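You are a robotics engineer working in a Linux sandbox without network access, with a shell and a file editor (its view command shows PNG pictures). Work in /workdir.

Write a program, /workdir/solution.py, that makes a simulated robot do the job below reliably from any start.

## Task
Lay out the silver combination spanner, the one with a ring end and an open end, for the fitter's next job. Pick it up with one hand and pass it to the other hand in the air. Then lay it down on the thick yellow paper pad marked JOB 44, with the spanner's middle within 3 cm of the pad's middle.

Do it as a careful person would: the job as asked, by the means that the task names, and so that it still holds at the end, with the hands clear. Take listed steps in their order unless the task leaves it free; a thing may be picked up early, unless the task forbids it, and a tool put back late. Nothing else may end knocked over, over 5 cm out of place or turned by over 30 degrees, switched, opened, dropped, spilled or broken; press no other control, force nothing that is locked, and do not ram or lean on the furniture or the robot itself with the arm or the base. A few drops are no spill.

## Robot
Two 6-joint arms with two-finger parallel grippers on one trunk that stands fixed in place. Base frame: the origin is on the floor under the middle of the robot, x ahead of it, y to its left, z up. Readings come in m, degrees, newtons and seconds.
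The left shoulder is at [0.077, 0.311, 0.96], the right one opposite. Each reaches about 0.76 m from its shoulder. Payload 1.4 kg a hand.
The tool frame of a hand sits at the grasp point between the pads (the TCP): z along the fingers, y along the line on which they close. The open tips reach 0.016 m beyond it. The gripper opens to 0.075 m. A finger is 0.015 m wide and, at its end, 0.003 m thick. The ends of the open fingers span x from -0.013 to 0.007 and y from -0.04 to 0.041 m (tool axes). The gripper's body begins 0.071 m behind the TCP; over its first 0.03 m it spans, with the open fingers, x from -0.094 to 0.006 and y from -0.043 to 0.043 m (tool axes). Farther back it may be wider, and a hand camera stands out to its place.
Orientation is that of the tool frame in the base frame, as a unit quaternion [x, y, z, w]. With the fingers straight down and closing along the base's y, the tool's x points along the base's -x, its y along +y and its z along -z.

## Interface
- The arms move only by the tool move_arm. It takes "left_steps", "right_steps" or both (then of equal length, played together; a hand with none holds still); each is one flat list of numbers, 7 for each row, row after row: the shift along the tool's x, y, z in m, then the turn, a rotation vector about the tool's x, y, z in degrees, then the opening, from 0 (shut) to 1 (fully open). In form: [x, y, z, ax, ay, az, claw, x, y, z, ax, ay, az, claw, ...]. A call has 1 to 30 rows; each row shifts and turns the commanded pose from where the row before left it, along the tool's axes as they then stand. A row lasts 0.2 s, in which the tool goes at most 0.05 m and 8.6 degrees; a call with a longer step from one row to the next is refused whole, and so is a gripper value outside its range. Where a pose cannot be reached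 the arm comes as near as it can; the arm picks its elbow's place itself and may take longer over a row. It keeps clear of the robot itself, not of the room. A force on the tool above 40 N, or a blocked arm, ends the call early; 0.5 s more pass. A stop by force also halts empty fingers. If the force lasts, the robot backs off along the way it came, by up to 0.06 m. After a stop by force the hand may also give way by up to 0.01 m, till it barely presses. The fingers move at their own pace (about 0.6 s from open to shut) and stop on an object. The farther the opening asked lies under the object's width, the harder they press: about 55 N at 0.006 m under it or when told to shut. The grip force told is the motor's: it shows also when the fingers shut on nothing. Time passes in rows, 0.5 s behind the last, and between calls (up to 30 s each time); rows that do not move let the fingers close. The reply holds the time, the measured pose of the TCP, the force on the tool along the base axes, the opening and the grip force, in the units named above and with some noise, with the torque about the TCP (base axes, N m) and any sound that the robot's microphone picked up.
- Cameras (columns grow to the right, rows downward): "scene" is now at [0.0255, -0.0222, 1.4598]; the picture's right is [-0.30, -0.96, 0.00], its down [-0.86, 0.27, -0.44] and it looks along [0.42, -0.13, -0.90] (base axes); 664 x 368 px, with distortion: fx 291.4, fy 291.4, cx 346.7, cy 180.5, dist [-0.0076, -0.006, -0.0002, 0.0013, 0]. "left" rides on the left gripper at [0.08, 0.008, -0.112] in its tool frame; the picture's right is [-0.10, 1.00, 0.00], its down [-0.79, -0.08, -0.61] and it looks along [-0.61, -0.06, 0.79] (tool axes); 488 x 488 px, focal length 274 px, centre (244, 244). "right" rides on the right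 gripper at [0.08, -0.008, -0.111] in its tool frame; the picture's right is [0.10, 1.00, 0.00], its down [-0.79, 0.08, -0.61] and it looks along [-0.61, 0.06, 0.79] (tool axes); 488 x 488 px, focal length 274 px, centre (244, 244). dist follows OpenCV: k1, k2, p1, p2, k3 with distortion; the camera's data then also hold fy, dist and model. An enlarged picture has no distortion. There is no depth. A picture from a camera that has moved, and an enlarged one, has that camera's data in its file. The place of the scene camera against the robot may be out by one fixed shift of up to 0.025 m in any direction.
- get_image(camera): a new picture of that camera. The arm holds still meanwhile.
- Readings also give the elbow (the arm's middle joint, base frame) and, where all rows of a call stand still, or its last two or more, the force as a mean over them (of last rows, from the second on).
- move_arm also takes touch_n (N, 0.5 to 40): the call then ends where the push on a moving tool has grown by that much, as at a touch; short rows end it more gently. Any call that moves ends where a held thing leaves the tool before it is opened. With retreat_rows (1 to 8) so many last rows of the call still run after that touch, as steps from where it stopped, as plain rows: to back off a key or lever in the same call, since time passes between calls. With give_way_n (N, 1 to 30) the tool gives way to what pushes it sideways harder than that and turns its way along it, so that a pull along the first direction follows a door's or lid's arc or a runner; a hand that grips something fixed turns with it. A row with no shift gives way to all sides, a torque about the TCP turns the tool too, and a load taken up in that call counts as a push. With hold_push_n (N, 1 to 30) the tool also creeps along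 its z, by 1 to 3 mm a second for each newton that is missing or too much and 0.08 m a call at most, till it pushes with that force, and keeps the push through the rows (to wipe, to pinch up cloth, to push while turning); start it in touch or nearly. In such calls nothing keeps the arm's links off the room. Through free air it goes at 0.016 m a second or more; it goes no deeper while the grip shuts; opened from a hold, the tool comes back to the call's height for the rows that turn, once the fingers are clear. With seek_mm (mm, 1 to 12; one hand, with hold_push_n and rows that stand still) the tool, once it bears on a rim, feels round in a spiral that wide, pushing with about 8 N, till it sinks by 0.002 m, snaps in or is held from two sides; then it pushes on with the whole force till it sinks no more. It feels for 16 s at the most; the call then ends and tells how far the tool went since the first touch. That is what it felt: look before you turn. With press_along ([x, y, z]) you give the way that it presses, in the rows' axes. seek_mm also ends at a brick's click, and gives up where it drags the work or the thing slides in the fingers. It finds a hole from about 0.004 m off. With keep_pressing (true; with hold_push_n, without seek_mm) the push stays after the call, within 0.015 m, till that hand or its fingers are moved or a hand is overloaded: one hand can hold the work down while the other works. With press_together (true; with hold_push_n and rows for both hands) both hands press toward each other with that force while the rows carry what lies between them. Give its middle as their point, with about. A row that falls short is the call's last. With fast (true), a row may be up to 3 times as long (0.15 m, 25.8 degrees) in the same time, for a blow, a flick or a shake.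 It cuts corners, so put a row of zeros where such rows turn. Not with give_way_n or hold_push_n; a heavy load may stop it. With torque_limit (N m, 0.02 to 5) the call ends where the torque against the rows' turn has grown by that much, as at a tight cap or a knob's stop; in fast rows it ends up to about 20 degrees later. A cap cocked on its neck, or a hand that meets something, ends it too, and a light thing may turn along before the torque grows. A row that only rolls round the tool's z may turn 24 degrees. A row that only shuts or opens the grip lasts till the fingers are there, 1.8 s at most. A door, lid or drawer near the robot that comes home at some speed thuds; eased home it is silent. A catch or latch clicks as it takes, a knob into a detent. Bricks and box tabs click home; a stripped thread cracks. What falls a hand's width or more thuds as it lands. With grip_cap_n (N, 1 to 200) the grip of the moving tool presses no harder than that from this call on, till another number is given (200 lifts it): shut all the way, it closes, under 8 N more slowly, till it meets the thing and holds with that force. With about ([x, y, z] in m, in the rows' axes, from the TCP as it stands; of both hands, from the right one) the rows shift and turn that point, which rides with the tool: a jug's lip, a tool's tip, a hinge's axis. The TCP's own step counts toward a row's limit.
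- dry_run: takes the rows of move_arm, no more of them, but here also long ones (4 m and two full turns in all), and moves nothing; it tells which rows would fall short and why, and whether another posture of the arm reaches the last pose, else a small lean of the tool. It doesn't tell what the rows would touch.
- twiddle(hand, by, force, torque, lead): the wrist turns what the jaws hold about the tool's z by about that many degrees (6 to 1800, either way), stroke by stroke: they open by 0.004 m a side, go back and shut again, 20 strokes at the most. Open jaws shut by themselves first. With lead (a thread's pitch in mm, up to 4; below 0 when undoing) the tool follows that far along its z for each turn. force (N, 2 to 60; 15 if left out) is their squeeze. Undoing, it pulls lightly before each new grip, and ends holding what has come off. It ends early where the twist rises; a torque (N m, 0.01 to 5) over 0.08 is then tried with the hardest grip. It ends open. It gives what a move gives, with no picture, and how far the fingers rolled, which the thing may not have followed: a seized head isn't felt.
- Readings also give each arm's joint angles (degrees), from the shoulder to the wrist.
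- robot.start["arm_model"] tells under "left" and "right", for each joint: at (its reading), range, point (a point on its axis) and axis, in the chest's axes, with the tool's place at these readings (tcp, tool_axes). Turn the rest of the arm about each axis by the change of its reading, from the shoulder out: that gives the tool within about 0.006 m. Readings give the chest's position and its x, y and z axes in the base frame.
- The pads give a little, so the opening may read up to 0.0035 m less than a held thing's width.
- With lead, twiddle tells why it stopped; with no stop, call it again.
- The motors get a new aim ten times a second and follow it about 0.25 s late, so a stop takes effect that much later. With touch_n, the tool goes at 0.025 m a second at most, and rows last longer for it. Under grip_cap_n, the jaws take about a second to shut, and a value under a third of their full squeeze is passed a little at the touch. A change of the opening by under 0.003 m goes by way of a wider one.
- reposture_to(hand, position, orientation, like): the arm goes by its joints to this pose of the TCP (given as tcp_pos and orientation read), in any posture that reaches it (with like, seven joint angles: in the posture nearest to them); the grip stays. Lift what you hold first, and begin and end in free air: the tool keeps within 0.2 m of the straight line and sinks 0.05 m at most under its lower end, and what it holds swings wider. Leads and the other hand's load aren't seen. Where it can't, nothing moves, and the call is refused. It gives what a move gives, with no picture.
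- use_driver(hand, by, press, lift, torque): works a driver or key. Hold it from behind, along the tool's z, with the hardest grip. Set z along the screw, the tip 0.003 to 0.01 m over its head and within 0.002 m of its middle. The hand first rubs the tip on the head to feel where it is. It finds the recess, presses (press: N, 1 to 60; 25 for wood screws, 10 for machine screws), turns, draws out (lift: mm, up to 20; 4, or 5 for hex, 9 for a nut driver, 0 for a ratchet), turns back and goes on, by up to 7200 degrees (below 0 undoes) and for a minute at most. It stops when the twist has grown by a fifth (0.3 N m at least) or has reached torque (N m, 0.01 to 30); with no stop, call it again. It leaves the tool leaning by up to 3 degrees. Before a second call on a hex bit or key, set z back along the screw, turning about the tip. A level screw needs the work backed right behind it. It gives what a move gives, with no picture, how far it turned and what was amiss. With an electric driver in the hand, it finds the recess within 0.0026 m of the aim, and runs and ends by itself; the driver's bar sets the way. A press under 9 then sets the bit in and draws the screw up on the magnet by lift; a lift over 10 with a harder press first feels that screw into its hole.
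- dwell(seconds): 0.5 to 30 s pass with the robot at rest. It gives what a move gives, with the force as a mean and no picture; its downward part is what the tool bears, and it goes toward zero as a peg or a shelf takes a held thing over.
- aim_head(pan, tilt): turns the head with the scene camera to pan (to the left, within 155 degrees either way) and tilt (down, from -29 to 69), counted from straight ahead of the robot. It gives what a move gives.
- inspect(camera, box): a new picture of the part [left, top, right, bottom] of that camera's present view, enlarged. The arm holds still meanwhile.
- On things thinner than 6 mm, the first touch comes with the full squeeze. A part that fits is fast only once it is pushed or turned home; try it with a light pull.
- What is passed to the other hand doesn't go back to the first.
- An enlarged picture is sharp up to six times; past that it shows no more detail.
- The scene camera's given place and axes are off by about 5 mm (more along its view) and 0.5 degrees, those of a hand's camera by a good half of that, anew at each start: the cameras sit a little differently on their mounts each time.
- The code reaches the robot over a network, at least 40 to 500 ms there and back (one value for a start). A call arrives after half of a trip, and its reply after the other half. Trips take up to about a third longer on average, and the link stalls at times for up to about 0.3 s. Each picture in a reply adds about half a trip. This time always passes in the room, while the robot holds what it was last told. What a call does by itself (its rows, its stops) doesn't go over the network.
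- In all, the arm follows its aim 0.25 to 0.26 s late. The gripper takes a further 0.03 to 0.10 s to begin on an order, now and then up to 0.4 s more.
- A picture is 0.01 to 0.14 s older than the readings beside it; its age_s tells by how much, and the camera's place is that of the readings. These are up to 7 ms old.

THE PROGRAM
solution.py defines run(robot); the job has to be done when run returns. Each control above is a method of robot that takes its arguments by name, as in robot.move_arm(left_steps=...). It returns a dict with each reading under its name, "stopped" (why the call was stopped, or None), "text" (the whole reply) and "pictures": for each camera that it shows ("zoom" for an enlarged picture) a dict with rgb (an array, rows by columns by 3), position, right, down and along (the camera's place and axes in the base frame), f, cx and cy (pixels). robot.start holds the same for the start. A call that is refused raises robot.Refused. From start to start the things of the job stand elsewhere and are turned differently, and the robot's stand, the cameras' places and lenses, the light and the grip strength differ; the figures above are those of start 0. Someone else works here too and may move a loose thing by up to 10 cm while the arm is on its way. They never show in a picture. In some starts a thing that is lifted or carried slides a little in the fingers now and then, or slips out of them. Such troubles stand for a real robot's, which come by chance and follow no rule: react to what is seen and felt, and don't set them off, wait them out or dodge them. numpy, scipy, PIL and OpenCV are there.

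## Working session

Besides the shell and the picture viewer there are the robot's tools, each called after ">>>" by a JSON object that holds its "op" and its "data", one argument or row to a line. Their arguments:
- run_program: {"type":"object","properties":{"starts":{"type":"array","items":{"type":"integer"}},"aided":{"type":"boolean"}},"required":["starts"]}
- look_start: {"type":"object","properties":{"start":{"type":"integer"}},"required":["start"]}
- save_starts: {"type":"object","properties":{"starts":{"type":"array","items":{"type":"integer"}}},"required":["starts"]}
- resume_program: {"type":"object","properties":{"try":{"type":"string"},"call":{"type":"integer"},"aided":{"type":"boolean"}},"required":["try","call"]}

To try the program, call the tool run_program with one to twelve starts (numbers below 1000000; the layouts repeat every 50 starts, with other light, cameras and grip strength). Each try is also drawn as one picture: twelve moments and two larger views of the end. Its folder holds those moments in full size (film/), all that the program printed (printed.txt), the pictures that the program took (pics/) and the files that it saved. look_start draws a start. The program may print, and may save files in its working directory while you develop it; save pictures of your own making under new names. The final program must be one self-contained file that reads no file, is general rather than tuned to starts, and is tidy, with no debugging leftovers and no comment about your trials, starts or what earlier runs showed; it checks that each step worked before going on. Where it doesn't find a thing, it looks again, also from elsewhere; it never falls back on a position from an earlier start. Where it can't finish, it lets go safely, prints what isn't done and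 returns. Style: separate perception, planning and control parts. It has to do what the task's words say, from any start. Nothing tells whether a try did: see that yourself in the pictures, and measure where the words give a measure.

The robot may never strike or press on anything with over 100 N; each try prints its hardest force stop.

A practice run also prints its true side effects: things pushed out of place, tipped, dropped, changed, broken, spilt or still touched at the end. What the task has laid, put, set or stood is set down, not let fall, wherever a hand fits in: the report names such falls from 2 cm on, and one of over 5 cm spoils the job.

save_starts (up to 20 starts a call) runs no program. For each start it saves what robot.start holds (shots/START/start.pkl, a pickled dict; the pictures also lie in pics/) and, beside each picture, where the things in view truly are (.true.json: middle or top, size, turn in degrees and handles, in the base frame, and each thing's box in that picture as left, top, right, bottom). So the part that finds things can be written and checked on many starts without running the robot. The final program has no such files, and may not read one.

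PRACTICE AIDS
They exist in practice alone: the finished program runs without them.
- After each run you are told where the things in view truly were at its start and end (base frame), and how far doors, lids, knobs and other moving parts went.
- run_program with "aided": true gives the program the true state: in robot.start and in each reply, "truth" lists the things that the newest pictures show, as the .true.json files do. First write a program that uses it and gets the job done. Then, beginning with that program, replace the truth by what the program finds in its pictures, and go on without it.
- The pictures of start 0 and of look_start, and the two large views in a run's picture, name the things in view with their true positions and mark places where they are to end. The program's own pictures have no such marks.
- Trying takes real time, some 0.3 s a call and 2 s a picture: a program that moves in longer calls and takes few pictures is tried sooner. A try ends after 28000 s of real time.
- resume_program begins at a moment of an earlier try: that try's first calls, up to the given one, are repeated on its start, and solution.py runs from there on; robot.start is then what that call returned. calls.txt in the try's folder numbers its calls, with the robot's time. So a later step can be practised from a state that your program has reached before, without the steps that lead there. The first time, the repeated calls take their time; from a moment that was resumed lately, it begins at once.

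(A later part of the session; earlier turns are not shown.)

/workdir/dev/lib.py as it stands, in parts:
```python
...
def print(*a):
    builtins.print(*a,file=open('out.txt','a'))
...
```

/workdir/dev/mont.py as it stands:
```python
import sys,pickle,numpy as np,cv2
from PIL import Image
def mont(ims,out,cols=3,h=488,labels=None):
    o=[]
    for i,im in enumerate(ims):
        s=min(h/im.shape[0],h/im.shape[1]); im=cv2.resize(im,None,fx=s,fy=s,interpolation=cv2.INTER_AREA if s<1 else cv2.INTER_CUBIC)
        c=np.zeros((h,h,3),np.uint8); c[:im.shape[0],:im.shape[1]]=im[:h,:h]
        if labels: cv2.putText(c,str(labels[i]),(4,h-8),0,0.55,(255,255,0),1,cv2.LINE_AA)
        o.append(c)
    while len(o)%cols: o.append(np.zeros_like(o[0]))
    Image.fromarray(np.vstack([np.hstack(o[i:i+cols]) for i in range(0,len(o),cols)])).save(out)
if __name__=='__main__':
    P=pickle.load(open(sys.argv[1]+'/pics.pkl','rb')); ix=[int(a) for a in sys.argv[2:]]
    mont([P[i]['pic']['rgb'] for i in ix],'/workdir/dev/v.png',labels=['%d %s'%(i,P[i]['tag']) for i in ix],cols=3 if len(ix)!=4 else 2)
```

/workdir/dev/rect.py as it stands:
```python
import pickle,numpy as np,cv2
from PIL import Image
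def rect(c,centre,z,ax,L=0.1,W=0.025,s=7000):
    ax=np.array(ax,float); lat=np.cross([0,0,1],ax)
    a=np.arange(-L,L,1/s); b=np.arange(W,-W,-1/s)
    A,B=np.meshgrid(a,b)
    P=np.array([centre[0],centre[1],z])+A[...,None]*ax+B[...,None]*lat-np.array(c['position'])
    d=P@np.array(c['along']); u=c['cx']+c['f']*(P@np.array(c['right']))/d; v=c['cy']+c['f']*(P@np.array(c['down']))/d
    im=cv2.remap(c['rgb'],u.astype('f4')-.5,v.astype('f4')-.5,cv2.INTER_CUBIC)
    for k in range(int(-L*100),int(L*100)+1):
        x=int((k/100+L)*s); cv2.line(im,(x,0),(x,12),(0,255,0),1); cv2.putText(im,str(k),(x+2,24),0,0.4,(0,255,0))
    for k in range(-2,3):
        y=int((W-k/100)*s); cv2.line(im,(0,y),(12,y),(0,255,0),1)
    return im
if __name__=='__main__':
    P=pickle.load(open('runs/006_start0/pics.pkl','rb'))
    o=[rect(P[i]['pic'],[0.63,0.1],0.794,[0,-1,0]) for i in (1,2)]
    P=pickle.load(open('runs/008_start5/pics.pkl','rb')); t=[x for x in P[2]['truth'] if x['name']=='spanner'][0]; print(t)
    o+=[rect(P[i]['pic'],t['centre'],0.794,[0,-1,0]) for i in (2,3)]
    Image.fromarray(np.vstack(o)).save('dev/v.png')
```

View /workdir/dev/v.png

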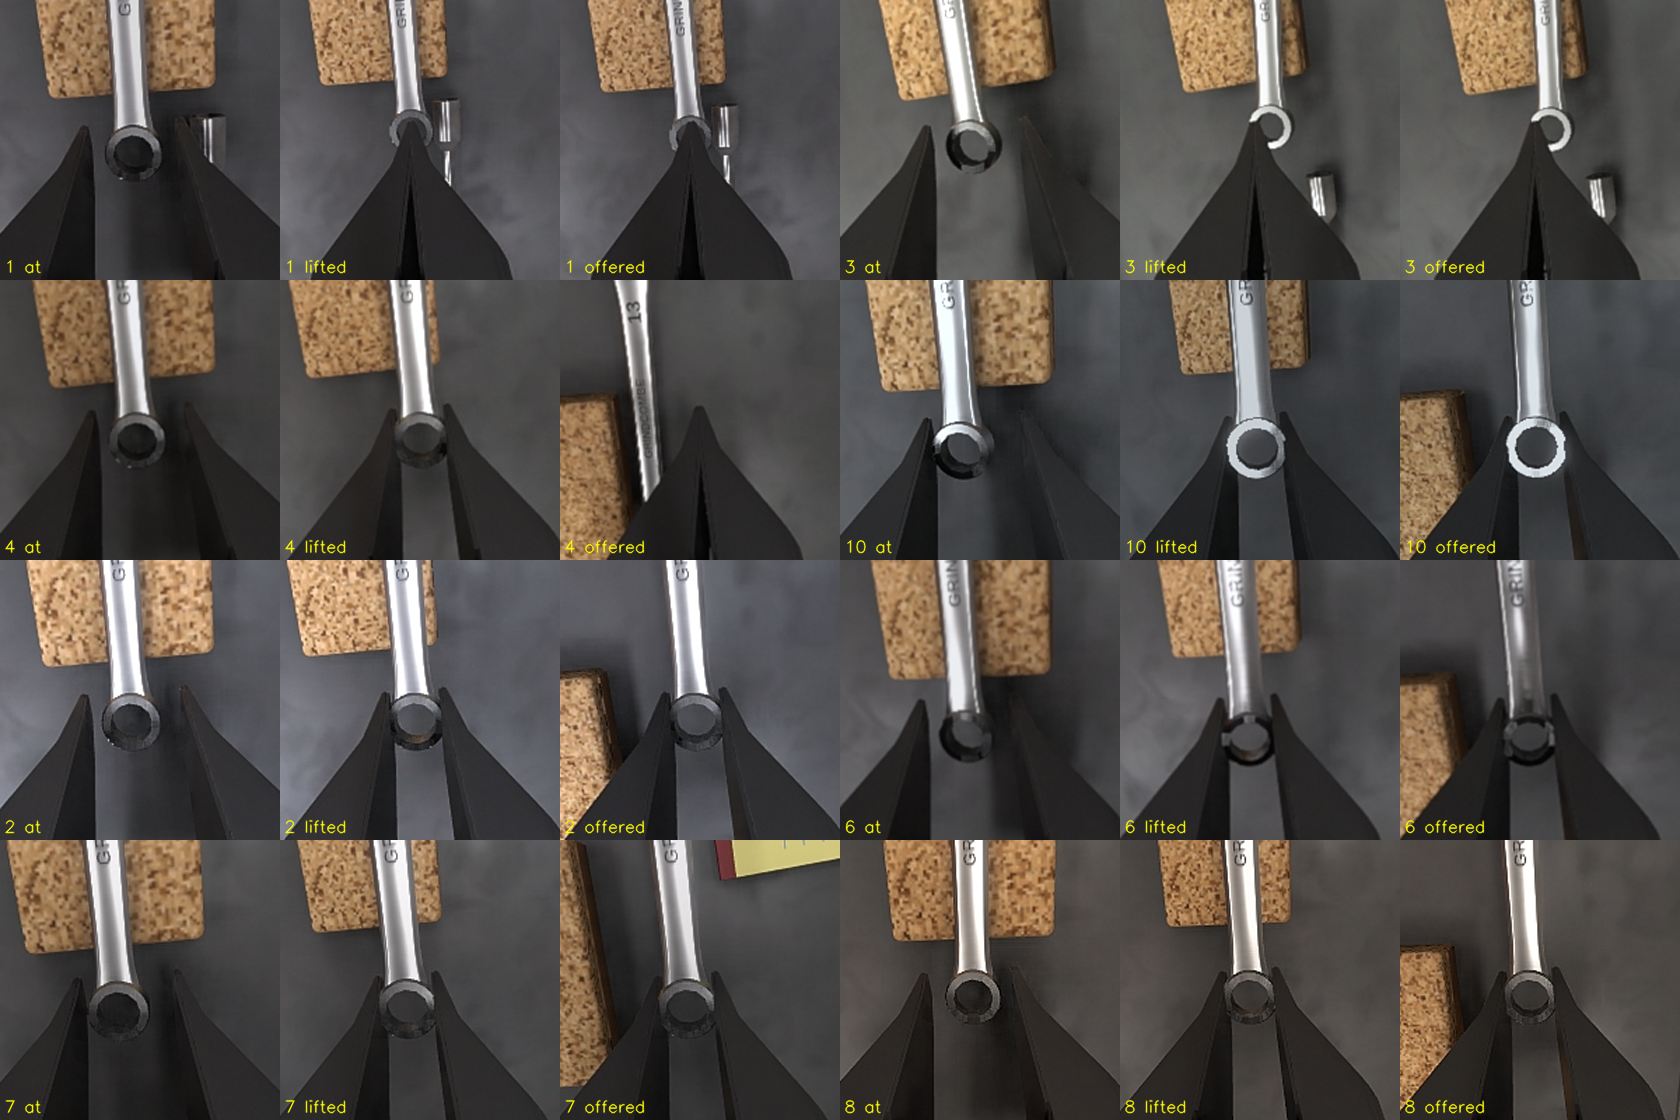

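```bash
cd /workdir; python3 - <<'E'
import pickle,numpy as np
np.set_printoptions(precision=2,suppress=True,linewidth=200,floatmode='fixed',sign='+')
for s in (5,10,9):
    L=pickle.load(open(f'runs/008_start{s}/log.pkl','rb')); last={}
    print('start',s)
    for h,qc,qm,t in L:
        if qc is None or qm is None: print(h,'None');continue
        if h in last: print(h[0],'%5.1f'%t,'dcmd',qc-last[h][0],'dmeas',qm-last[h][1],'lag',qc-qm,'el %.0f'%qm[2])
        last[h]=(qc,qm)
E
```

```text
start 5
l  11.6 dcmd [ +32.58  +45.61  -38.88   -6.16  -24.99 +122.45] dmeas [ +32.65  +45.46  -39.20   -5.80  -24.91 +121.97] lag [+0.20 +0.75 -0.65 -0.31 -0.43 +0.41] el 59
l  14.2 dcmd [ -1.48 +18.16 -26.43  +8.68  +5.02  -1.53] dmeas [ -1.13 +20.57 -29.36 +10.21  +4.20  -1.02] lag [-0.15 -1.66 +2.28 -1.84 +0.39 -0.10] el 29
l  15.2 dcmd [-0.15 -1.51 +2.00 -1.70 +0.38 -0.10] dmeas [-0.06 -2.41 +4.05 -3.22 +0.50 -0.02] lag [-0.24 -0.76 +0.23 -0.32 +0.27 -0.18] el 33
l  16.2 dcmd [-0.09 +0.75 -1.78 +1.39 -0.11 -0.07] dmeas [-0.20 +0.66 -2.64 +1.57 -0.02 -0.30] lag [-0.13 -0.67 +1.09 -0.49 +0.18 +0.05] el 31
l  17.2 dcmd [+0.11 +0.11 +0.82 -0.16 -0.09 +0.22] dmeas [+0.00 -0.74 +2.71 -1.23 -0.04 +0.04] lag [-0.02 +0.18 -0.80 +0.58 +0.13 +0.23] el 33
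l  18.3 dcmd [+0.11 +0.87 -1.94 +1.10 -0.05 +0.19] dmeas [+0.14 +0.65 -2.04 +1.23 +0.07 +0.33] lag [-0.05 +0.41 -0.70 +0.45 +0.01 +0.09] el 31
l  19.4 dcmd [-0.03 +0.18 +0.20 -0.18 -0.12 -0.15] dmeas [-0.14 +1.49 -2.94 +1.81 +0.02 -0.03] lag [+0.06 -0.90 +2.43 -1.53 -0.12 -0.02] el 28
l  21.7 dcmd [+0.00 +0.81 +6.34 -7.15 +0.00 +0.00] dmeas [+0.08 -1.06 +9.06 -8.59 -0.11 +0.02] lag [-0.02 +0.98 -0.28 -0.10 -0.02 -0.04] el 37
l  22.7 dcmd [+0.03 +0.70 +0.17 -0.43 -0.03 -0.13] dmeas [-0.01 +0.15 +1.72 -1.37 +0.01 -0.02] lag [+0.02 +1.52 -1.84 +0.84 -0.05 -0.16] el 39
l  23.8 dcmd [+0.04 +0.54 -1.54 +0.94 -0.04 -0.12] dmeas [+0.14 +0.57 -1.51 +0.83 +0.07 -0.01] lag [-0.08 +1.49 -1.87 +0.94 -0.17 -0.27] el 38
l  27.3 dcmd [-0.08 -9.55 +6.34 +3.23 +0.00 -0.08] dmeas [-0.10 -6.68 +4.46 +3.67 -0.01 -0.19] lag [-0.07 -1.38 +0.02 +0.50 -0.15 -0.17] el 42
l  30.6 dcmd [+20.67 -13.31 +28.49 -23.10  +1.03 +22.10] dmeas [+20.65 -13.24 +27.87 -22.02  +1.27 +21.64] lag [-0.04 -1.44 +0.63 -0.58 -0.39 +0.29] el 70
r  35.8 dcmd [ +38.23  +37.86  -22.99  -18.43  -27.79 +128.11] dmeas [ +37.99  +37.13  -22.66  -18.01  -27.84 +127.78] lag [+0.15 +0.50 -0.57 -0.13 -0.32 +0.13] el 77
r  37.6 dcmd [+4.14 +5.12 -1.93 -5.35 +0.34 +4.66] dmeas [+4.17 +5.03 -1.96 -5.35 -0.18 +4.74] lag [+0.12 +0.59 -0.55 -0.14 +0.19 +0.05] el 75
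r  40.2 dcmd [+3.01 +3.45 +0.95 -5.94 +0.34 +3.36] dmeas [+2.96 +3.49 +0.06 -5.74 +0.07 +3.25] lag [+0.17 +0.56 +0.35 -0.34 +0.46 +0.17] el 75
r  41.2 dcmd [+0.17 +0.58 +0.31 -0.33 +0.46 +0.17] dmeas [+0.09 +0.57 +0.33 -0.49 +0.26 -0.03] lag [+0.25 +0.57 +0.33 -0.18 +0.66 +0.37] el 75
l  46.9 dcmd [ -5.40 -11.18  +5.58  +7.47  -0.51  -5.69] dmeas [ -5.21 -11.82  +6.04  +6.46  -0.47  -5.22] lag [-0.23 -0.80 +0.17 +0.43 -0.43 -0.18] el 76
l  52.0 dcmd [ -46.31  -32.19  +20.63  +16.07  +19.51 -137.09] dmeas [ -46.29  -32.58  +20.62  +15.99  +18.89 -136.78] lag [-0.26 -0.40 +0.18 +0.51 +0.19 -0.49] el 97
r  54.6 dcmd [-12.82 +16.45 -33.91 +22.98  -1.32 -13.29] dmeas [-12.58 +16.30 -32.43 +22.22  +0.69 -12.73] lag [+0.00 +0.72 -1.15 +0.58 -1.35 -0.19] el 43
r  58.6 dcmd [+0.00 +5.18 +3.96 -9.14 +0.00 +0.00] dmeas [+0.03 +3.81 +2.49 -7.81 -1.69 +0.02] lag [-0.03 +2.08 +0.33 -0.74 +0.34 -0.20] el 45
r  61.9 dcmd [ +0.09 -13.94  +8.53  +5.36  +0.00  +0.10] dmeas [ +0.03 -11.08  +9.25  +3.76  +0.18  -0.04] lag [+0.02 -0.78 -0.39 +0.85 +0.16 -0.07] el 55
r  66.6 dcmd [ -32.81  -54.70  +45.07  +10.86  +27.98 -123.12] dmeas [ -32.65  -54.58  +44.24  +11.23  +27.73 -122.93] lag [-0.14 -0.90 +0.44 +0.49 +0.41 -0.25] el 99
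start 10
l  11.8 dcmd [ +38.19  +60.07  -66.27   +0.18  -24.62 +128.62] dmeas [ +38.37  +59.75  -67.23   +1.23  -24.66 +128.41] lag [+0.02 -0.15 +1.40 -0.74 -0.17 +0.53] el 29
l  14.1 dcmd [ -1.66  +4.65  +0.25 -11.84  +5.20  -1.99] dmeas [ -1.38  +4.43  +1.07 -12.09  +4.62  -1.15] lag [-0.26 +0.08 +0.57 -0.48 +0.41 -0.31] el 30
l  15.1 dcmd [-0.26 +0.11 +0.52 -0.46 +0.41 -0.31] dmeas [-0.26 -0.26 +1.12 -0.96 +0.52 -0.38] lag [-0.27 +0.44 -0.03 +0.01 +0.31 -0.24] el 31
l  17.2 dcmd [+0.00 +1.17 +5.62 -6.79 +0.00 +0.00] dmeas [+0.01 +0.92 +4.64 -6.23 +0.02 +0.04] lag [-0.28 +0.69 +0.96 -0.55 +0.29 -0.28] el 36
l  18.2 dcmd [-0.02 +0.51 +0.60 -0.17 -0.12 +0.03] dmeas [-0.07 +0.53 +1.22 -0.59 -0.05 -0.02] lag [-0.23 +0.67 +0.34 -0.14 +0.21 -0.23] el 37
l  19.2 dcmd [+0.05 -0.17 -0.35 +0.29 -0.08 +0.05] dmeas [-0.01 +0.19 -0.07 +0.41 -0.01 -0.10] lag [-0.16 +0.32 +0.05 -0.26 +0.14 -0.09] el 37
l  20.1 dcmd [+0.07 -0.34 -0.31 -0.11 -0.07 +0.15] dmeas [+0.06 -0.02 -0.06 -0.18 +0.08 +0.01] lag [-0.15 -0.01 -0.20 -0.18 -0.01 +0.05] el 37
l  21.1 dcmd [+0.01 -0.30 -0.30 +0.09 -0.15 +0.14] dmeas [+0.00 -0.03 -1.26 +0.70 -0.06 +0.03] lag [-0.14 -0.27 +0.76 -0.79 -0.10 +0.17] el 36
l  22.0 dcmd [+0.01 -0.26 +0.94 -0.59 -0.09 +0.11] dmeas [-0.05 -0.43 +2.74 -1.77 -0.09 +0.20] lag [-0.08 -0.10 -1.03 +0.38 -0.10 +0.08] el 39
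l  25.4 dcmd [+0.07 -9.43 +6.07 +3.34 +0.02 +0.08] dmeas [+0.05 -8.62 +5.66 +3.14 +0.19 +0.00] lag [-0.06 -0.92 -0.61 +0.58 -0.27 +0.16] el 44
l  27.9 dcmd [+14.17  -6.58 +16.26  -9.20  +2.44 +14.42] dmeas [+13.98  -5.97 +15.15  -7.80  +2.38 +14.01] lag [+0.13 -1.53 +0.49 -0.83 -0.21 +0.56] el 59
r  32.9 dcmd [ +38.35  +51.04  -44.06  -10.59  -27.79 +128.24] dmeas [ +37.84  +49.15  -42.26  -10.70  -27.73 +127.48] lag [+0.13 +1.23 -1.33 +0.27 -0.46 +0.27] el 57
r  34.7 dcmd [+3.76 +5.77 -4.06 -3.68 +0.30 +4.23] dmeas [+3.65 +6.16 -4.82 -3.05 -0.17 +4.07] lag [+0.24 +0.84 -0.57 -0.35 +0.01 +0.43] el 52
r  37.0 dcmd [+2.74 +3.25 +0.64 -5.30 +0.30 +3.07] dmeas [+2.78 +3.14 +0.23 -5.49 +0.04 +3.21] lag [+0.21 +0.96 -0.16 -0.17 +0.27 +0.29] el 52
r  37.9 dcmd [+0.20 +1.01 -0.25 -0.12 +0.26 +0.29] dmeas [+0.21 +1.09 -0.15 -0.11 +0.40 +0.65] lag [+0.20 +0.88 -0.26 -0.19 +0.12 -0.08] el 52
r  38.9 dcmd [-0.01 -0.14 +0.01 -0.07 -0.13 -0.37] dmeas [-0.00 -0.14 +0.29 -0.50 -0.01 -0.34] lag [+0.19 +0.88 -0.54 +0.24 +0.00 -0.11] el 52
l  44.0 dcmd [ -5.12 -11.51  +7.04  +6.06  -1.07  -5.26] dmeas [ -4.90 -12.41  +7.69  +4.43  -0.99  -4.60] lag [-0.08 -0.63 -0.15 +0.80 -0.28 -0.09] el 67
l  49.1 dcmd [ -45.51  -37.93  +29.92  +19.22  +18.12 -136.04] dmeas [ -45.53  -38.12  +29.79  +19.49  +17.52 -136.18] lag [-0.06 -0.45 -0.02 +0.53 +0.32 +0.05] el 97
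r  51.8 dcmd [ -9.17 +10.08 -23.07  -2.05  +5.31  +7.61] dmeas [ -8.92 +10.90 -23.89  -0.87  +5.33  +7.22] lag [-0.06 +0.06 +0.28 -0.94 -0.01 +0.28] el 28
r  55.5 dcmd [+0.00 +4.41 +5.22 -9.63 +0.00 +0.00] dmeas [ -0.01  +2.73  +5.06 -10.71  -0.61  +0.02] lag [-0.06 +1.74 +0.43 +0.15 +0.60 +0.26] el 33
r  59.3 dcmd [ +0.20 -15.87 +12.99  +2.80  +0.07  +0.20] dmeas [ -0.00 -13.51 +13.70  +2.31  +0.30  +0.30] lag [+0.14 -0.62 -0.27 +0.63 +0.37 +0.16] el 47
r  64.3 dcmd [ -36.08  -59.55  +52.58  +28.63  +21.67 -143.27] dmeas [ -35.95  -60.02  +52.38  +28.95  +21.98 -142.66] lag [+0.01 -0.15 -0.07 +0.32 +0.06 -0.45] el 99
start 9
l  11.8 dcmd [ +32.57  +45.66  -38.96   -6.14  -24.99 +122.45] dmeas [ +31.97  +44.52  -37.93   -6.15  -24.94 +121.63] lag [+0.09 +1.01 -1.11 +0.38 -0.50 +0.20] el 59
l  13.4 dcmd [ -1.48 +18.18 -26.48  +8.71  +5.02  -1.53] dmeas [ -1.36 +17.26 -24.83  +6.92  +4.09  -1.07] lag [-0.02 +1.94 -2.76 +2.17 +0.42 -0.26] el 34
l  14.3 dcmd [-0.02 +2.22 -3.33 +2.44 +0.43 -0.25] dmeas [+0.03 +2.75 -2.36 +0.22 +0.44 -0.33] lag [-0.07 +1.41 -3.73 +4.40 +0.41 -0.18] el 32
l  15.5 dcmd [-0.05 -0.69 -0.61 +2.04 -0.02 +0.06] dmeas [-0.06 -0.19 -3.11 -0.22 +0.07 -0.10] lag [-0.06 +0.91 -1.22 +6.66 +0.33 -0.02] el 29
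l  16.5 dcmd [+0.00 -0.75 +3.37 +1.64 -0.09 +0.15] dmeas [-0.05 +0.45 +1.38 +0.42 +0.03 -0.12] lag [-0.00 -0.29 +0.76 +7.88 +0.21 +0.25] el 30
l  17.2 dcmd [+0.06 -1.11 +1.64 +1.48 -0.15 +0.26] dmeas [+0.04 -0.12 +1.73 +1.13 -0.04 +0.30] lag [+0.01 -1.28 +0.67 +8.23 +0.10 +0.21] el 32
l  18.2 dcmd [+0.02 -0.81 -0.78 +0.86 -0.07 -0.03] dmeas [+0.02 -1.32 +0.28 -0.63 +0.10 +0.06] lag [+0.01 -0.77 -0.39 +9.71 -0.06 +0.12] el 32
l  19.8 dcmd [+0.00 +0.58 +6.80 -7.38 +0.00 +0.00] dmeas [-0.05 +0.75 +6.23 +2.14 -0.44 -0.11] lag [+0.06 -0.93 +0.17 +0.19 +0.38 +0.23] el 38
l  21.2 dcmd [+0.05 +0.42 -0.48 -8.13 +0.28 +0.03] dmeas [+0.03 -0.41 -0.76 -7.02 +0.08 +0.09] lag [+0.07 -0.11 +0.45 -0.91 +0.57 +0.17] el 38
l  22.0 dcmd [+0.02 +0.89 +0.07 -0.96 +0.19 -0.06] dmeas [+0.03 +0.28 +0.01 -1.38 +0.19 +0.06] lag [+0.06 +0.50 +0.51 -0.49 +0.57 +0.04] el 38
l  22.7 dcmd [-0.01 +0.65 -0.01 +0.45 +0.00 -0.12] dmeas [+0.01 +0.72 +0.33 +0.05 +0.13 -0.19] lag [+0.05 +0.43 +0.17 -0.08 +0.44 +0.11] el 38
l  23.5 dcmd [-0.02 -0.13 -0.23 +0.36 -0.13 +0.06] dmeas [+0.02 +0.06 +0.52 +0.07 -0.13 +0.07] lag [+0.01 +0.24 -0.58 +0.21 +0.44 +0.11] el 38
l  24.2 dcmd [-0.03 -0.17 -0.79 +0.31 -0.00 -0.00] dmeas [-0.06 -0.11 -1.35 +0.49 +0.11 -0.05] lag [+0.04 +0.19 -0.02 +0.02 +0.33 +0.15] el 37
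l  26.9 dcmd [-0.08 -9.13 +5.46 +3.70 +0.00 -0.08] dmeas [+0.05 -7.46 +4.23 +4.11 +0.12 +0.07] lag [-0.10 -1.49 +1.21 -0.39 +0.21 +0.00] el 41
l  29.0 dcmd [+20.68 -12.40 +28.04 -22.90  +0.54 +21.83] dmeas [+20.60 -13.00 +29.25 -23.13  +0.73 +21.68] lag [-0.02 -0.89 -0.00 -0.16 +0.02 +0.15] el 71
```

```bash
cd /workdir; python3 - <<'E'
import sys,pickle,numpy as np,cv2; sys.path.insert(0,'dev')
from rect import rect
from PIL import Image
o=[]
for s in (1,2,3,4,5,6,7,8,9,10):
    P=pickle.load(open(f'runs/008_start{s}/pics.pkl','rb')); p=P[1]
    t=[x for x in p['truth'] if x['name']=='job card pad'][0]; y=np.radians(t['yaw'])
    im=rect(p['pic'],t['centre'],0.768,[np.cos(y),np.sin(y),0],L=0.1,W=0.07,s=1600); o.append(im)
    c=im[80:140,120:200].reshape(-1,3); 
    t=[x for x in p['truth'] if x['name']=='spanner'][0]
    k=rect(p['pic'],t['centre'],0.79,[0,-1,0],L=0.04,W=0.03,s=1600)[25:,20:].reshape(-1,3); k=k[k[:,0].astype(int)-k[:,2]>40]
    print(s,np.median(c,0),np.median(k,0),np.median(p['pic']['rgb'][150:300].reshape(-1,3),0))
a=np.vstack([np.hstack(o[:5]),np.hstack(o[5:])])
Image.fromarray(a).save('dev/v.png')
print([ (x['name'],x.get('centre'),x.get('size')) for x in P[0]['truth']])
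E
```

```text
1 [224. 212. 172.] [172. 130. 111.] [83. 79. 95.]
2 [236. 236. 172.] [179. 145. 109.] [87. 89. 95.]
3 [219. 223. 140.] [157. 128.  87.] [70. 74. 73.]
4 [201. 208. 136.] [147. 123.  86.] [68. 73. 73.]
5 [234. 237. 169.] [185. 147. 106.] [86. 86. 88.]
6 [223. 222. 147.] [159. 127.  91.] [71. 72. 75.]
7 [221. 213. 139.] [157. 122.  86.] [74. 73. 74.]
8 [253. 226. 134.] [185. 131.  84.] [87. 77. 72.]
9 [253. 248. 166.] [187. 143.  96.] [94. 90. 87.]
10 [228. 214. 141.] [151. 112.  78.] [74. 71. 72.]
[('spanner', [0.63, 0.1, 0.792], [0.174, 0.03, 0.009]), ('job card pad', [0.683, -0.104, 0.764], [0.127, 0.076, 0.008]), ('nut driver', [0.6, 0.45, 0.775], [0.229, 0.034, 0.03]), ('sponge', [0.55, 0.72, 0.776], None)]
```

View /workdir/dev/v.png

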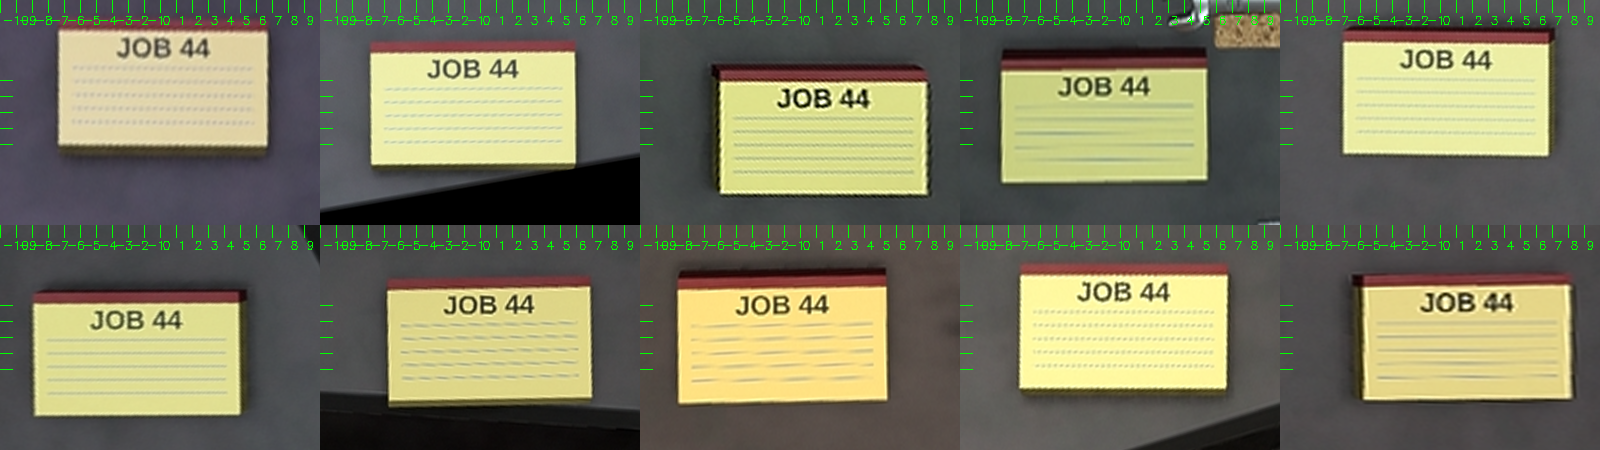

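```bash
mkdir -p /workdir/dev/src; cd /workdir/dev/src; cat > a_geometry.py <<'E'
"""Lay the combination spanner out on the yellow job pad, passing it from the left hand to the right.

The file has four parts: geometry, perception, planning and control. Lengths are in metres, angles in
degrees and places in the robot's base frame unless something else is said.
"""
import itertools

import cv2
import numpy as np
from scipy.spatial.transform import Rotation

# ======================================================================================================
# Geometry
# ======================================================================================================

X, Y, UP = np.eye(3)
FINGERS_DOWN = np.diag([-1.0, 1.0, -1.0])


def unit(vector):
    return np.asarray(vector, float) / np.linalg.norm(vector, axis=-1, keepdims=True)


def turn(axis, angle):
    return Rotation.from_rotvec(unit(axis) * angle, degrees=True).as_matrix()


def heading(angle):
    return turn(UP, angle) @ X


def bearing(vector):
    return np.degrees(np.arctan2(vector[1], vector[0]))


class Pose:
    """A frame: its origin p, and the matrix R whose columns are its axes."""

    def __init__(self, p, R):
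        self.p = np.array(p, float)
        self.R = np.array(R, float)

    def __matmul__(self, other):
        return Pose(self.at(other.p), self.R @ other.R)

    def inverse(self):
        return Pose(-self.p @ self.R, self.R.T)

    def at(self, local):
        return self.p + np.asarray(local) @ self.R.T

    def shifted(self, shift):
        return Pose(self.p + shift, self.R)

    def stepped(self, step):
        """The pose after a step (shift, rotation vector) along its own axes."""
        return self @ Pose(step[:3], Rotation.from_rotvec(step[3:], degrees=True).as_matrix())

    def step_to(self, other):
        relative = self.inverse() @ other
        return np.r_[relative.p, Rotation.from_matrix(relative.R).as_rotvec(degrees=True)]


E
cat > b_perception.py <<'E'
# ======================================================================================================
# Perception
# ======================================================================================================

BENCH_TOP = 0.76            # nominal: it centres the searches, and the hand cameras then measure heights
BLOCK_HEIGHT = 0.03
PAD_SIZE = np.array([0.127, 0.076, 0.008])
PAD_BINDING = 0.006
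RING_AT, HEAD_AT = -0.077, 0.0718       # centres of the spanner's ends, from its middle


class Outline:
    """The edges of a flat thing, as points in its own frame with the outward normal and half thickness."""

    SPACING = 0.001

    def __init__(self):
        self.points, self.normals = np.empty((0, 2)), np.empty((0, 2))
        self.half, self.wall, self.part = np.empty(0), np.empty(0, bool), np.empty(0, str)

    def add(self, part, corners, half, wall=True, spacing=SPACING):
        """Add a run of edge that has the material on its left. Without a wall only its near rim shows."""
        corners = np.array(corners)
        run = np.r_[0, np.cumsum(np.linalg.norm(np.diff(corners, axis=0), axis=1))]
        marks = np.linspace(0, run[-1], int(run[-1] / spacing) + 2)
        ends = np.column_stack([np.interp(marks, run, column) for column in corners.T])
        along, count = unit(np.diff(ends, axis=0)), len(marks) - 1
        self.points = np.vstack([self.points, (ends[1:] + ends[:-1]) / 2])
        self.normals = np.vstack([self.normals, along[:, ::-1] * [1, -1]])
        self.half = np.r_[self.half, [half] * count]
        self.wall = np.r_[self.wall, [wall] * count]
        self.part = np.r_[self.part, [part] * count]

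    def edges(self, pose, eye):
        """Points and tangents (in the thing's frame) and part names of the rims seen from eye."""
        sight = unit(pose.inverse().at(eye) - np.c_[self.points, np.zeros(len(self.points))])
        near = np.sign(sight[:, 2].mean())
        far = np.flatnonzero(self.wall & ((sight[:, :2] * self.normals).sum(axis=1) > 0.15))
        index = np.r_[np.arange(len(self.points)), far]
        height = near * np.r_[self.half, -self.half[far]]
        tangents = np.c_[self.normals[index, ::-1] * [-1, 1], np.zeros(len(index))]
        return np.c_[self.points[index], height], tangents, self.part[index]


def spanner_outline():
    """The spanner, with x from the ring toward the open end."""
    def arc(centre, radius, first, last):
        angles = np.radians(np.linspace(first, last, 40))
        return np.c_[centre + radius * np.cos(angles), radius * np.sin(angles)]

    outline = Outline()
    outline.add("ring", arc(RING_AT, 0.0099, 32, 328), 0.0045)
    outline.add("ring", arc(RING_AT, 0.0099, -32, 32), 0.0045, wall=False)
    outline.add("ring", arc(RING_AT, 0.0070, 360, 0), 0.0045)
    side = np.array([[-0.067, 0.0053], [-0.05, 0.0050], [0.0, 0.0058], [0.042, 0.0067], [0.059, 0.0086]])
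    outline.add("shank", side[::-1], 0.0015, spacing=0.002)
    outline.add("shank", side * [1, -1], 0.0015, spacing=0.002)
    outline.add("head", arc(HEAD_AT, 0.0146, 44, 142), 0.0027)
    outline.add("head", arc(HEAD_AT, 0.0146, 142, 218), 0.0027, wall=False)
    outline.add("head", arc(HEAD_AT, 0.0146, 218, 342), 0.0027)
    outline.add("head", [[0.0861, -0.0038], [0.0716, -0.0072], [0.0670, -0.0012], [0.0678, 0.0056],
                         [0.0818, 0.0097]], 0.0027)
    return outline


def pad_outline():
    """The pad's yellow face, with the red binding on its +y side."""
    long, wide = PAD_SIZE[:2] / 2
    corners = [[-long, -wide], [long, -wide], [long, wide - PAD_BINDING], [-long, wide - PAD_BINDING]]
    outline = Outline()
    for first, second in zip(corners, corners[1:] + corners[:1]):
        outline.add("face", [first, second], 0.0, wall=False, spacing=0.002)
    return outline


SPANNER, PAD = spanner_outline(), pad_outline()


def edge_field(image):
    """Edge direction (as a doubled angle) at each pixel, about equally strong for faint and bold edges."""
    smooth = cv2.GaussianBlur(image, (0, 0), 0.8)
    across, down = (cv2.Sobel(smooth, cv2.CV_32F, dx, 1 - dx, scale=1 / 8) for dx in (1, 0))
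    energy = (across ** 2 + down ** 2).mean(axis=2)
    scale = 2 * cv2.GaussianBlur(energy, (0, 0), 2.0) + 1.5 ** 2
    return np.dstack([(across ** 2 - down ** 2).mean(axis=2) / scale, (2 * across * down).mean(axis=2) / scale])


def doubled(normals):
    return np.stack([normals[..., 0] ** 2 - normals[..., 1] ** 2, 2 * normals[..., 0] * normals[..., 1]], axis=-1)


def sample(image, pixels):
    return cv2.remap(image, pixels.astype(np.float32), None, cv2.INTER_LINEAR)


class View:
    """A picture without distortion, and its camera. Convex bodies in `screens` hide what lies behind them."""

    def __init__(self, picture, screens=()):
        self.rgb = picture["rgb"].astype(np.float32)
        self.eye = np.array(picture["position"], float)
        self.axes = unit([picture["right"], picture["down"], picture["along"]])
        self.focal = np.array([picture["f"], picture.get("fy", picture["f"])])
        self.centre = np.array([picture["cx"], picture["cy"]]) - 0.5
        hidden = np.ones(self.rgb.shape[:2], np.uint8)
        hidden[2:-2, 2:-2] = 0
        for body in screens:
            cv2.fillConvexPoly(hidden, cv2.convexHull(self.project(body).astype(np.int32)), 1)
        self.clear = 1 - hidden.astype(np.float32)
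        self.field = edge_field(self.rgb)

    def project(self, points):
        local = (np.asarray(points) - self.eye) @ self.axes.T
        return self.centre + self.focal * local[..., :2] / np.maximum(local[..., 2:], 1e-3)

    def slide(self, points, height):
        """Move points along their lines of sight to the given height."""
        rays = np.asarray(points) - self.eye
        return self.eye + rays * (height - self.eye[2]) / rays[..., 2:]

    def shows(self, points):
        return sample(self.clear, self.project(points)[None])[0] > 0.99

    def colours(self):
        """The picture with its colour cast taken out (the bench, which fills most of it, is grey)."""
        grey = np.median(self.rgb[self.clear > 0], axis=0)
        return cv2.GaussianBlur(self.rgb, (0, 0), 1.0) / np.maximum(grey, 1.0).astype(np.float32)


class TopView:
    """A view as seen from straight above on a level plane: columns run along x and rows along y."""

    def __init__(self, view, centre, reach, cell):
        self.view, self.cell = view, cell
        xs, ys = (np.arange(c - r, c + r, cell) for c, r in zip(centre, reach))
        self.points = np.dstack([*np.meshgrid(xs, ys), np.full((len(ys), len(xs)), centre[2])])
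        self.pixels = view.project(self.points)
        self.clear = cv2.erode(self.of(view.clear), np.ones((5, 5)))

    def of(self, image):
        return sample(image, self.pixels)

    def peaks(self, score, count, apart):
        """The best (score, place) pairs of a score map, at least `apart` from each other."""
        score, found = score.copy(), []
        for _ in range(count):
            _, best, _, cell = cv2.minMaxLoc(score)
            found.append((best, cell[::-1]))
            cv2.circle(score, cell, int(apart / self.cell), -1e9, -1)
        return found


class Sighting:
    """A thing's pose, and how much of each part of its outline the picture bears out (0 to 1)."""

    def __init__(self, pose, support, shown):
        self.pose, self.support, self.shown = pose, support, shown
        self.score = sum(support[part] * shown[part] for part in support) / len(support)


def fit(view, outline, start, expected, spread, slack=0.002):
    """Pull an outline from `start` onto the picture's edges, held to `expected` by the standard deviations
    `spread` (shift and turn along the thing's axes). Edges are sought within about `slack` at first."""
    pose = start
    per_metre = view.focal[0] / np.linalg.norm(start.p - view.eye)
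    finest = max(0.8, 0.0004 * per_metre)
    steps = np.linspace(-2.5, 2.5, 21)
    for width in np.r_[np.geomspace(max(slack * per_metre, finest), finest, 20), [finest] * 12]:
        local, tangents, parts = outline.edges(pose, view.eye)
        points = pose.at(local)
        pixels, shown = view.project(points), view.shows(points)
        normals = unit(view.project(pose.at(local + 1e-4 * tangents)) - pixels)[:, ::-1] * [1, -1]
        probes = sample(view.field, pixels[:, None] + width * steps[:, None] * normals[:, None])
        strength = np.maximum((probes * doubled(normals)[:, None]).sum(axis=2), 0) * shown[:, None]
        pull = strength ** 2 * np.exp(-steps ** 2 / 2)
        offsets = width * (pull @ steps) / (pull.sum(axis=1) + 1e-6)
        weights = np.minimum(pull.max(axis=1) / 0.25, 1) / (3 * width) ** 2
        slopes = np.column_stack([((view.project(pose.stepped(nudge).at(local)) - pixels) * normals).sum(axis=1)
                                  for nudge in np.diag(spread) * 0.01]) / 0.01
        system = slopes.T @ (weights[:, None] * slopes) + np.eye(6)
        drive = slopes.T @ (weights * offsets) + pose.step_to(expected) / spread
        pose = pose.stepped(np.linalg.solve(system, drive) * spread)
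    borne = np.minimum(strength[:, np.abs(steps) <= 1].max(axis=1) / 0.5, 1)
    names = np.unique(parts)
    return Sighting(pose, {part: borne[parts == part].sum() / max(shown[parts == part].sum(), 1) for part in names},
                    {part: shown[parts == part].mean() for part in names})


def sweep(top, outline, attitudes, count):
    """Slide the outline over a top view in each attitude; give the best (score, pose) pairs."""
    view, middle = top.view, top.points[top.points.shape[0] // 2, top.points.shape[1] // 2]
    field = cv2.GaussianBlur(edge_field(top.of(view.rgb)) * top.clear[..., None], (0, 0), 0.0013 / top.cell)
    scores = []
    for R in attitudes:
        pose = Pose(middle, R)
        local, tangents, _ = outline.edges(pose, view.eye)
        cells = np.rint((view.slide(pose.at(local), middle[2]) - middle)[:, :2] / top.cell).astype(int)
        half = np.abs(cells).max(axis=0)
        kernel = np.zeros((2 * half[1] + 1, 2 * half[0] + 1, 2), np.float32)
        np.add.at(kernel, tuple((cells + half).T[::-1]), -doubled(unit((tangents @ R.T)[:, :2])) / len(cells))
        scores.append(sum(cv2.filter2D(field[..., k], -1, kernel[..., k], borderType=cv2.BORDER_CONSTANT)
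                          for k in (0, 1)))
    scores = np.array(scores)
    return [(score, Pose(top.points[cell], attitudes[scores[:, cell[0], cell[1]].argmax()]))
            for score, cell in top.peaks(scores.max(axis=0), count, apart=0.008)]


E
cd /workdir; cat > dev/t1.py <<'E'
import sys,pickle,time,numpy as np,cv2
sys.path.insert(0,'dev')
exec(open('dev/src/a_geometry.py').read()+open('dev/src/b_perception.py').read())
from mont import mont
np.set_printoptions(precision=1,suppress=True,linewidth=200)
def T(p,n):
    t=[x for x in p['truth'] if x['name']==n]; return t[0] if t else None
def draw(view,outline,pose,crop=True):
    im=view.rgb.astype(np.uint8).copy(); k=2
    im=cv2.resize(im,None,fx=k,fy=k,interpolation=cv2.INTER_CUBIC)
    l,_,_=outline.edges(pose,view.eye); px=(view.project(pose.at(l))+.5)*k-.5
    for u,s in zip(px,view.shows(pose.at(l))): cv2.circle(im,tuple(np.rint(u*16).astype(int)),10,(0,255,0) if s else (255,0,0),-1,cv2.LINE_AA,4)
    if crop:
        c=px.mean(0); h=(px.max(0)-px.min(0)).max()/2+30
        a=np.clip(np.r_[c-h,c+h],0,np.tile(im.shape[1::-1],2)).astype(int)
        if a[3]>a[1]+5 and a[2]>a[0]+5: im=im[a[1]:a[3],a[0]:a[2]]
    return im
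if __name__=='__main__':
  ims=[];lab=[]
  for s in range(1,11):
    P=pickle.load(open(f'runs/008_start{s}/pics.pkl','rb'))
    v=View(P[1]['pic']); t0=time.time()
    top=TopView(v,[0.58,-0.05,0.78],(0.26,0.42),0.0015)
    c=sweep(top,SPANNER,[turn(UP,a) for a in range(0,360,3)],6)
    print(s,T(P[1],'spanner')['centre'],'%.1fs'%(time.time()-t0),[(round(a,2),np.round(b.p[:2],2).tolist(),round(bearing(b.R[:,0]))) for a,b in c])
    v2=View(P[2]['pic'])
    g=fit(v2,SPANNER,c[0][1],c[0][1],np.array([.03,.03,.03,3,3,10]))
    print('    ',(g.pose.p-T(P[1],'spanner')['centre'])*1000,round(bearing(g.pose.R[:,0]),1),{k:round(x,2) for k,x in g.support.items()})
    ims.append(draw(v2,SPANNER,g.pose))
  mont(ims[:6],'dev/v.png',cols=2,h=700)
E
python3 dev/t1.py
```

```text
1 [0.58, 0.1, 0.792] 4.2s [(0.38, [0.61, 0.11], -90), (0.32, [0.61, 0.1], -90), (0.29, [0.76, -0.17], -90), (0.27, [0.55, 0.1], 87), (0.27, [0.61, 0.09], -90), (0.27, [0.42, 0.2], -90)]
     [ 41.5  10.3 -26.6] -90.4 {np.str_('head'): np.float64(0.33), np.str_('ring'): np.float64(0.87), np.str_('shank'): np.float64(0.91)}
2 [0.53, 0.1, 0.792] 3.9s [(0.44, [0.55, 0.11], -90), (0.26, [0.7, -0.19], 93), (0.26, [0.7, -0.16], -87), (0.26, [0.69, -0.16], -93), (0.25, [0.55, 0.1], -90), (0.25, [0.51, 0.09], -90)]
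     [5.5 3.3 2.5] -88.4 {np.str_('head'): np.float64(0.83), np.str_('ring'): np.float64(0.95), np.str_('shank'): np.float64(0.85)}
3 [0.63, 0.1, 0.792] 4.0s [(0.41, [0.66, 0.1], -90), (0.28, [0.81, -0.17], -90), (0.28, [0.46, -0.26], -90), (0.27, [0.46, -0.27], -90), (0.27, [0.46, -0.28], -90), (0.26, [0.46, -0.25], -90)]
     [12.7 -6.4  8. ] -89.0 {np.str_('head'): np.float64(0.79), np.str_('ring'): np.float64(0.93), np.str_('shank'): np.float64(0.86)}
4 [0.58, 0.1, 0.792] 3.9s [(0.41, [0.59, 0.09], -90), (0.29, [0.41, -0.3], 90), (0.29, [0.41, -0.29], 90), (0.28, [0.41, -0.27], 90), (0.28, [0.41, -0.17], 90), (0.28, [0.41, -0.25], 90)]
     [ -0.8 -11.1   5.6] -88.4 {np.str_('head'): np.float64(0.79), np.str_('ring'): np.float64(0.95), np.str_('shank'): np.float64(0.86)}
5 [0.58, 0.15, 0.792] 3.8s [(0.39, [0.58, 0.15], -90), (0.3, [0.39, -0.26], 90), (0.3, [0.39, -0.22], 90), (0.3, [0.39, -0.25], 90), (0.29, [0.39, -0.24], 90), (0.29, [0.39, -0.28], 90)]
     [-14.8  -4.1   5.2] -88.5 {np.str_('head'): np.float64(0.79), np.str_('ring'): np.float64(0.93), np.str_('shank'): np.float64(0.85)}
6 [0.63, 0.1, 0.792] 3.8s [(0.42, [0.66, 0.11], -90), (0.3, [0.47, -0.27], 90), (0.3, [0.47, -0.24], 90), (0.29, [0.47, -0.05], 90), (0.29, [0.47, -0.28], 90), (0.29, [0.47, -0.03], 90)]
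     [13.4  2.1  3.5] -88.3 {np.str_('head'): np.float64(0.78), np.str_('ring'): np.float64(0.94), np.str_('shank'): np.float64(0.83)}
7 [0.58, 0.05, 0.792] 4.1s [(0.41, [0.59, 0.05], -90), (0.32, [0.4, -0.18], -90), (0.31, [0.4, -0.18], -90), (0.3, [0.4, -0.17], -90), (0.29, [0.41, -0.21], 90), (0.29, [0.4, -0.19], -90)]
     [-0.8 -5.9 -1. ] -88.2 {np.str_('head'): np.float64(0.79), np.str_('ring'): np.float64(0.94), np.str_('shank'): np.float64(0.83)}
8 [0.53, 0.1, 0.792] 4.0s [(0.38, [0.54, 0.1], -90), (0.3, [0.7, -0.17], -87), (0.27, [0.54, 0.09], -90), (0.26, [0.54, 0.08], -90), (0.26, [0.53, 0.1], -96), (0.26, [0.7, -0.21], 93)]
     [-10.6  -9.5  12.4] -88.2 {np.str_('head'): np.float64(0.8), np.str_('ring'): np.float64(0.95), np.str_('shank'): np.float64(0.85)}
9 [0.58, 0.15, 0.792] 3.9s [(0.44, [0.6, 0.15], -90), (0.3, [0.41, -0.25], -90), (0.29, [0.6, 0.16], -90), (0.29, [0.41, -0.26], -90), (0.28, [0.41, -0.27], -90), (0.28, [0.41, -0.24], -90)]
     [ 2.5 -2.6  5.3] -88.4 {np.str_('head'): np.float64(0.81), np.str_('ring'): np.float64(0.94), np.str_('shank'): np.float64(0.83)}
10 [0.63, 0.1, 0.792] 3.7s [(0.38, [0.66, 0.11], -90), (0.29, [0.46, -0.29], 90), (0.29, [0.46, -0.27], 90), (0.28, [0.46, -0.24], 90), (0.28, [0.46, -0.31], 90), (0.28, [0.46, -0.25], 90)]
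     [ 1.3  0.1 16.3] -88.1 {np.str_('head'): np.float64(0.79), np.str_('ring'): np.float64(0.91), np.str_('shank'): np.float64(0.88)}
```

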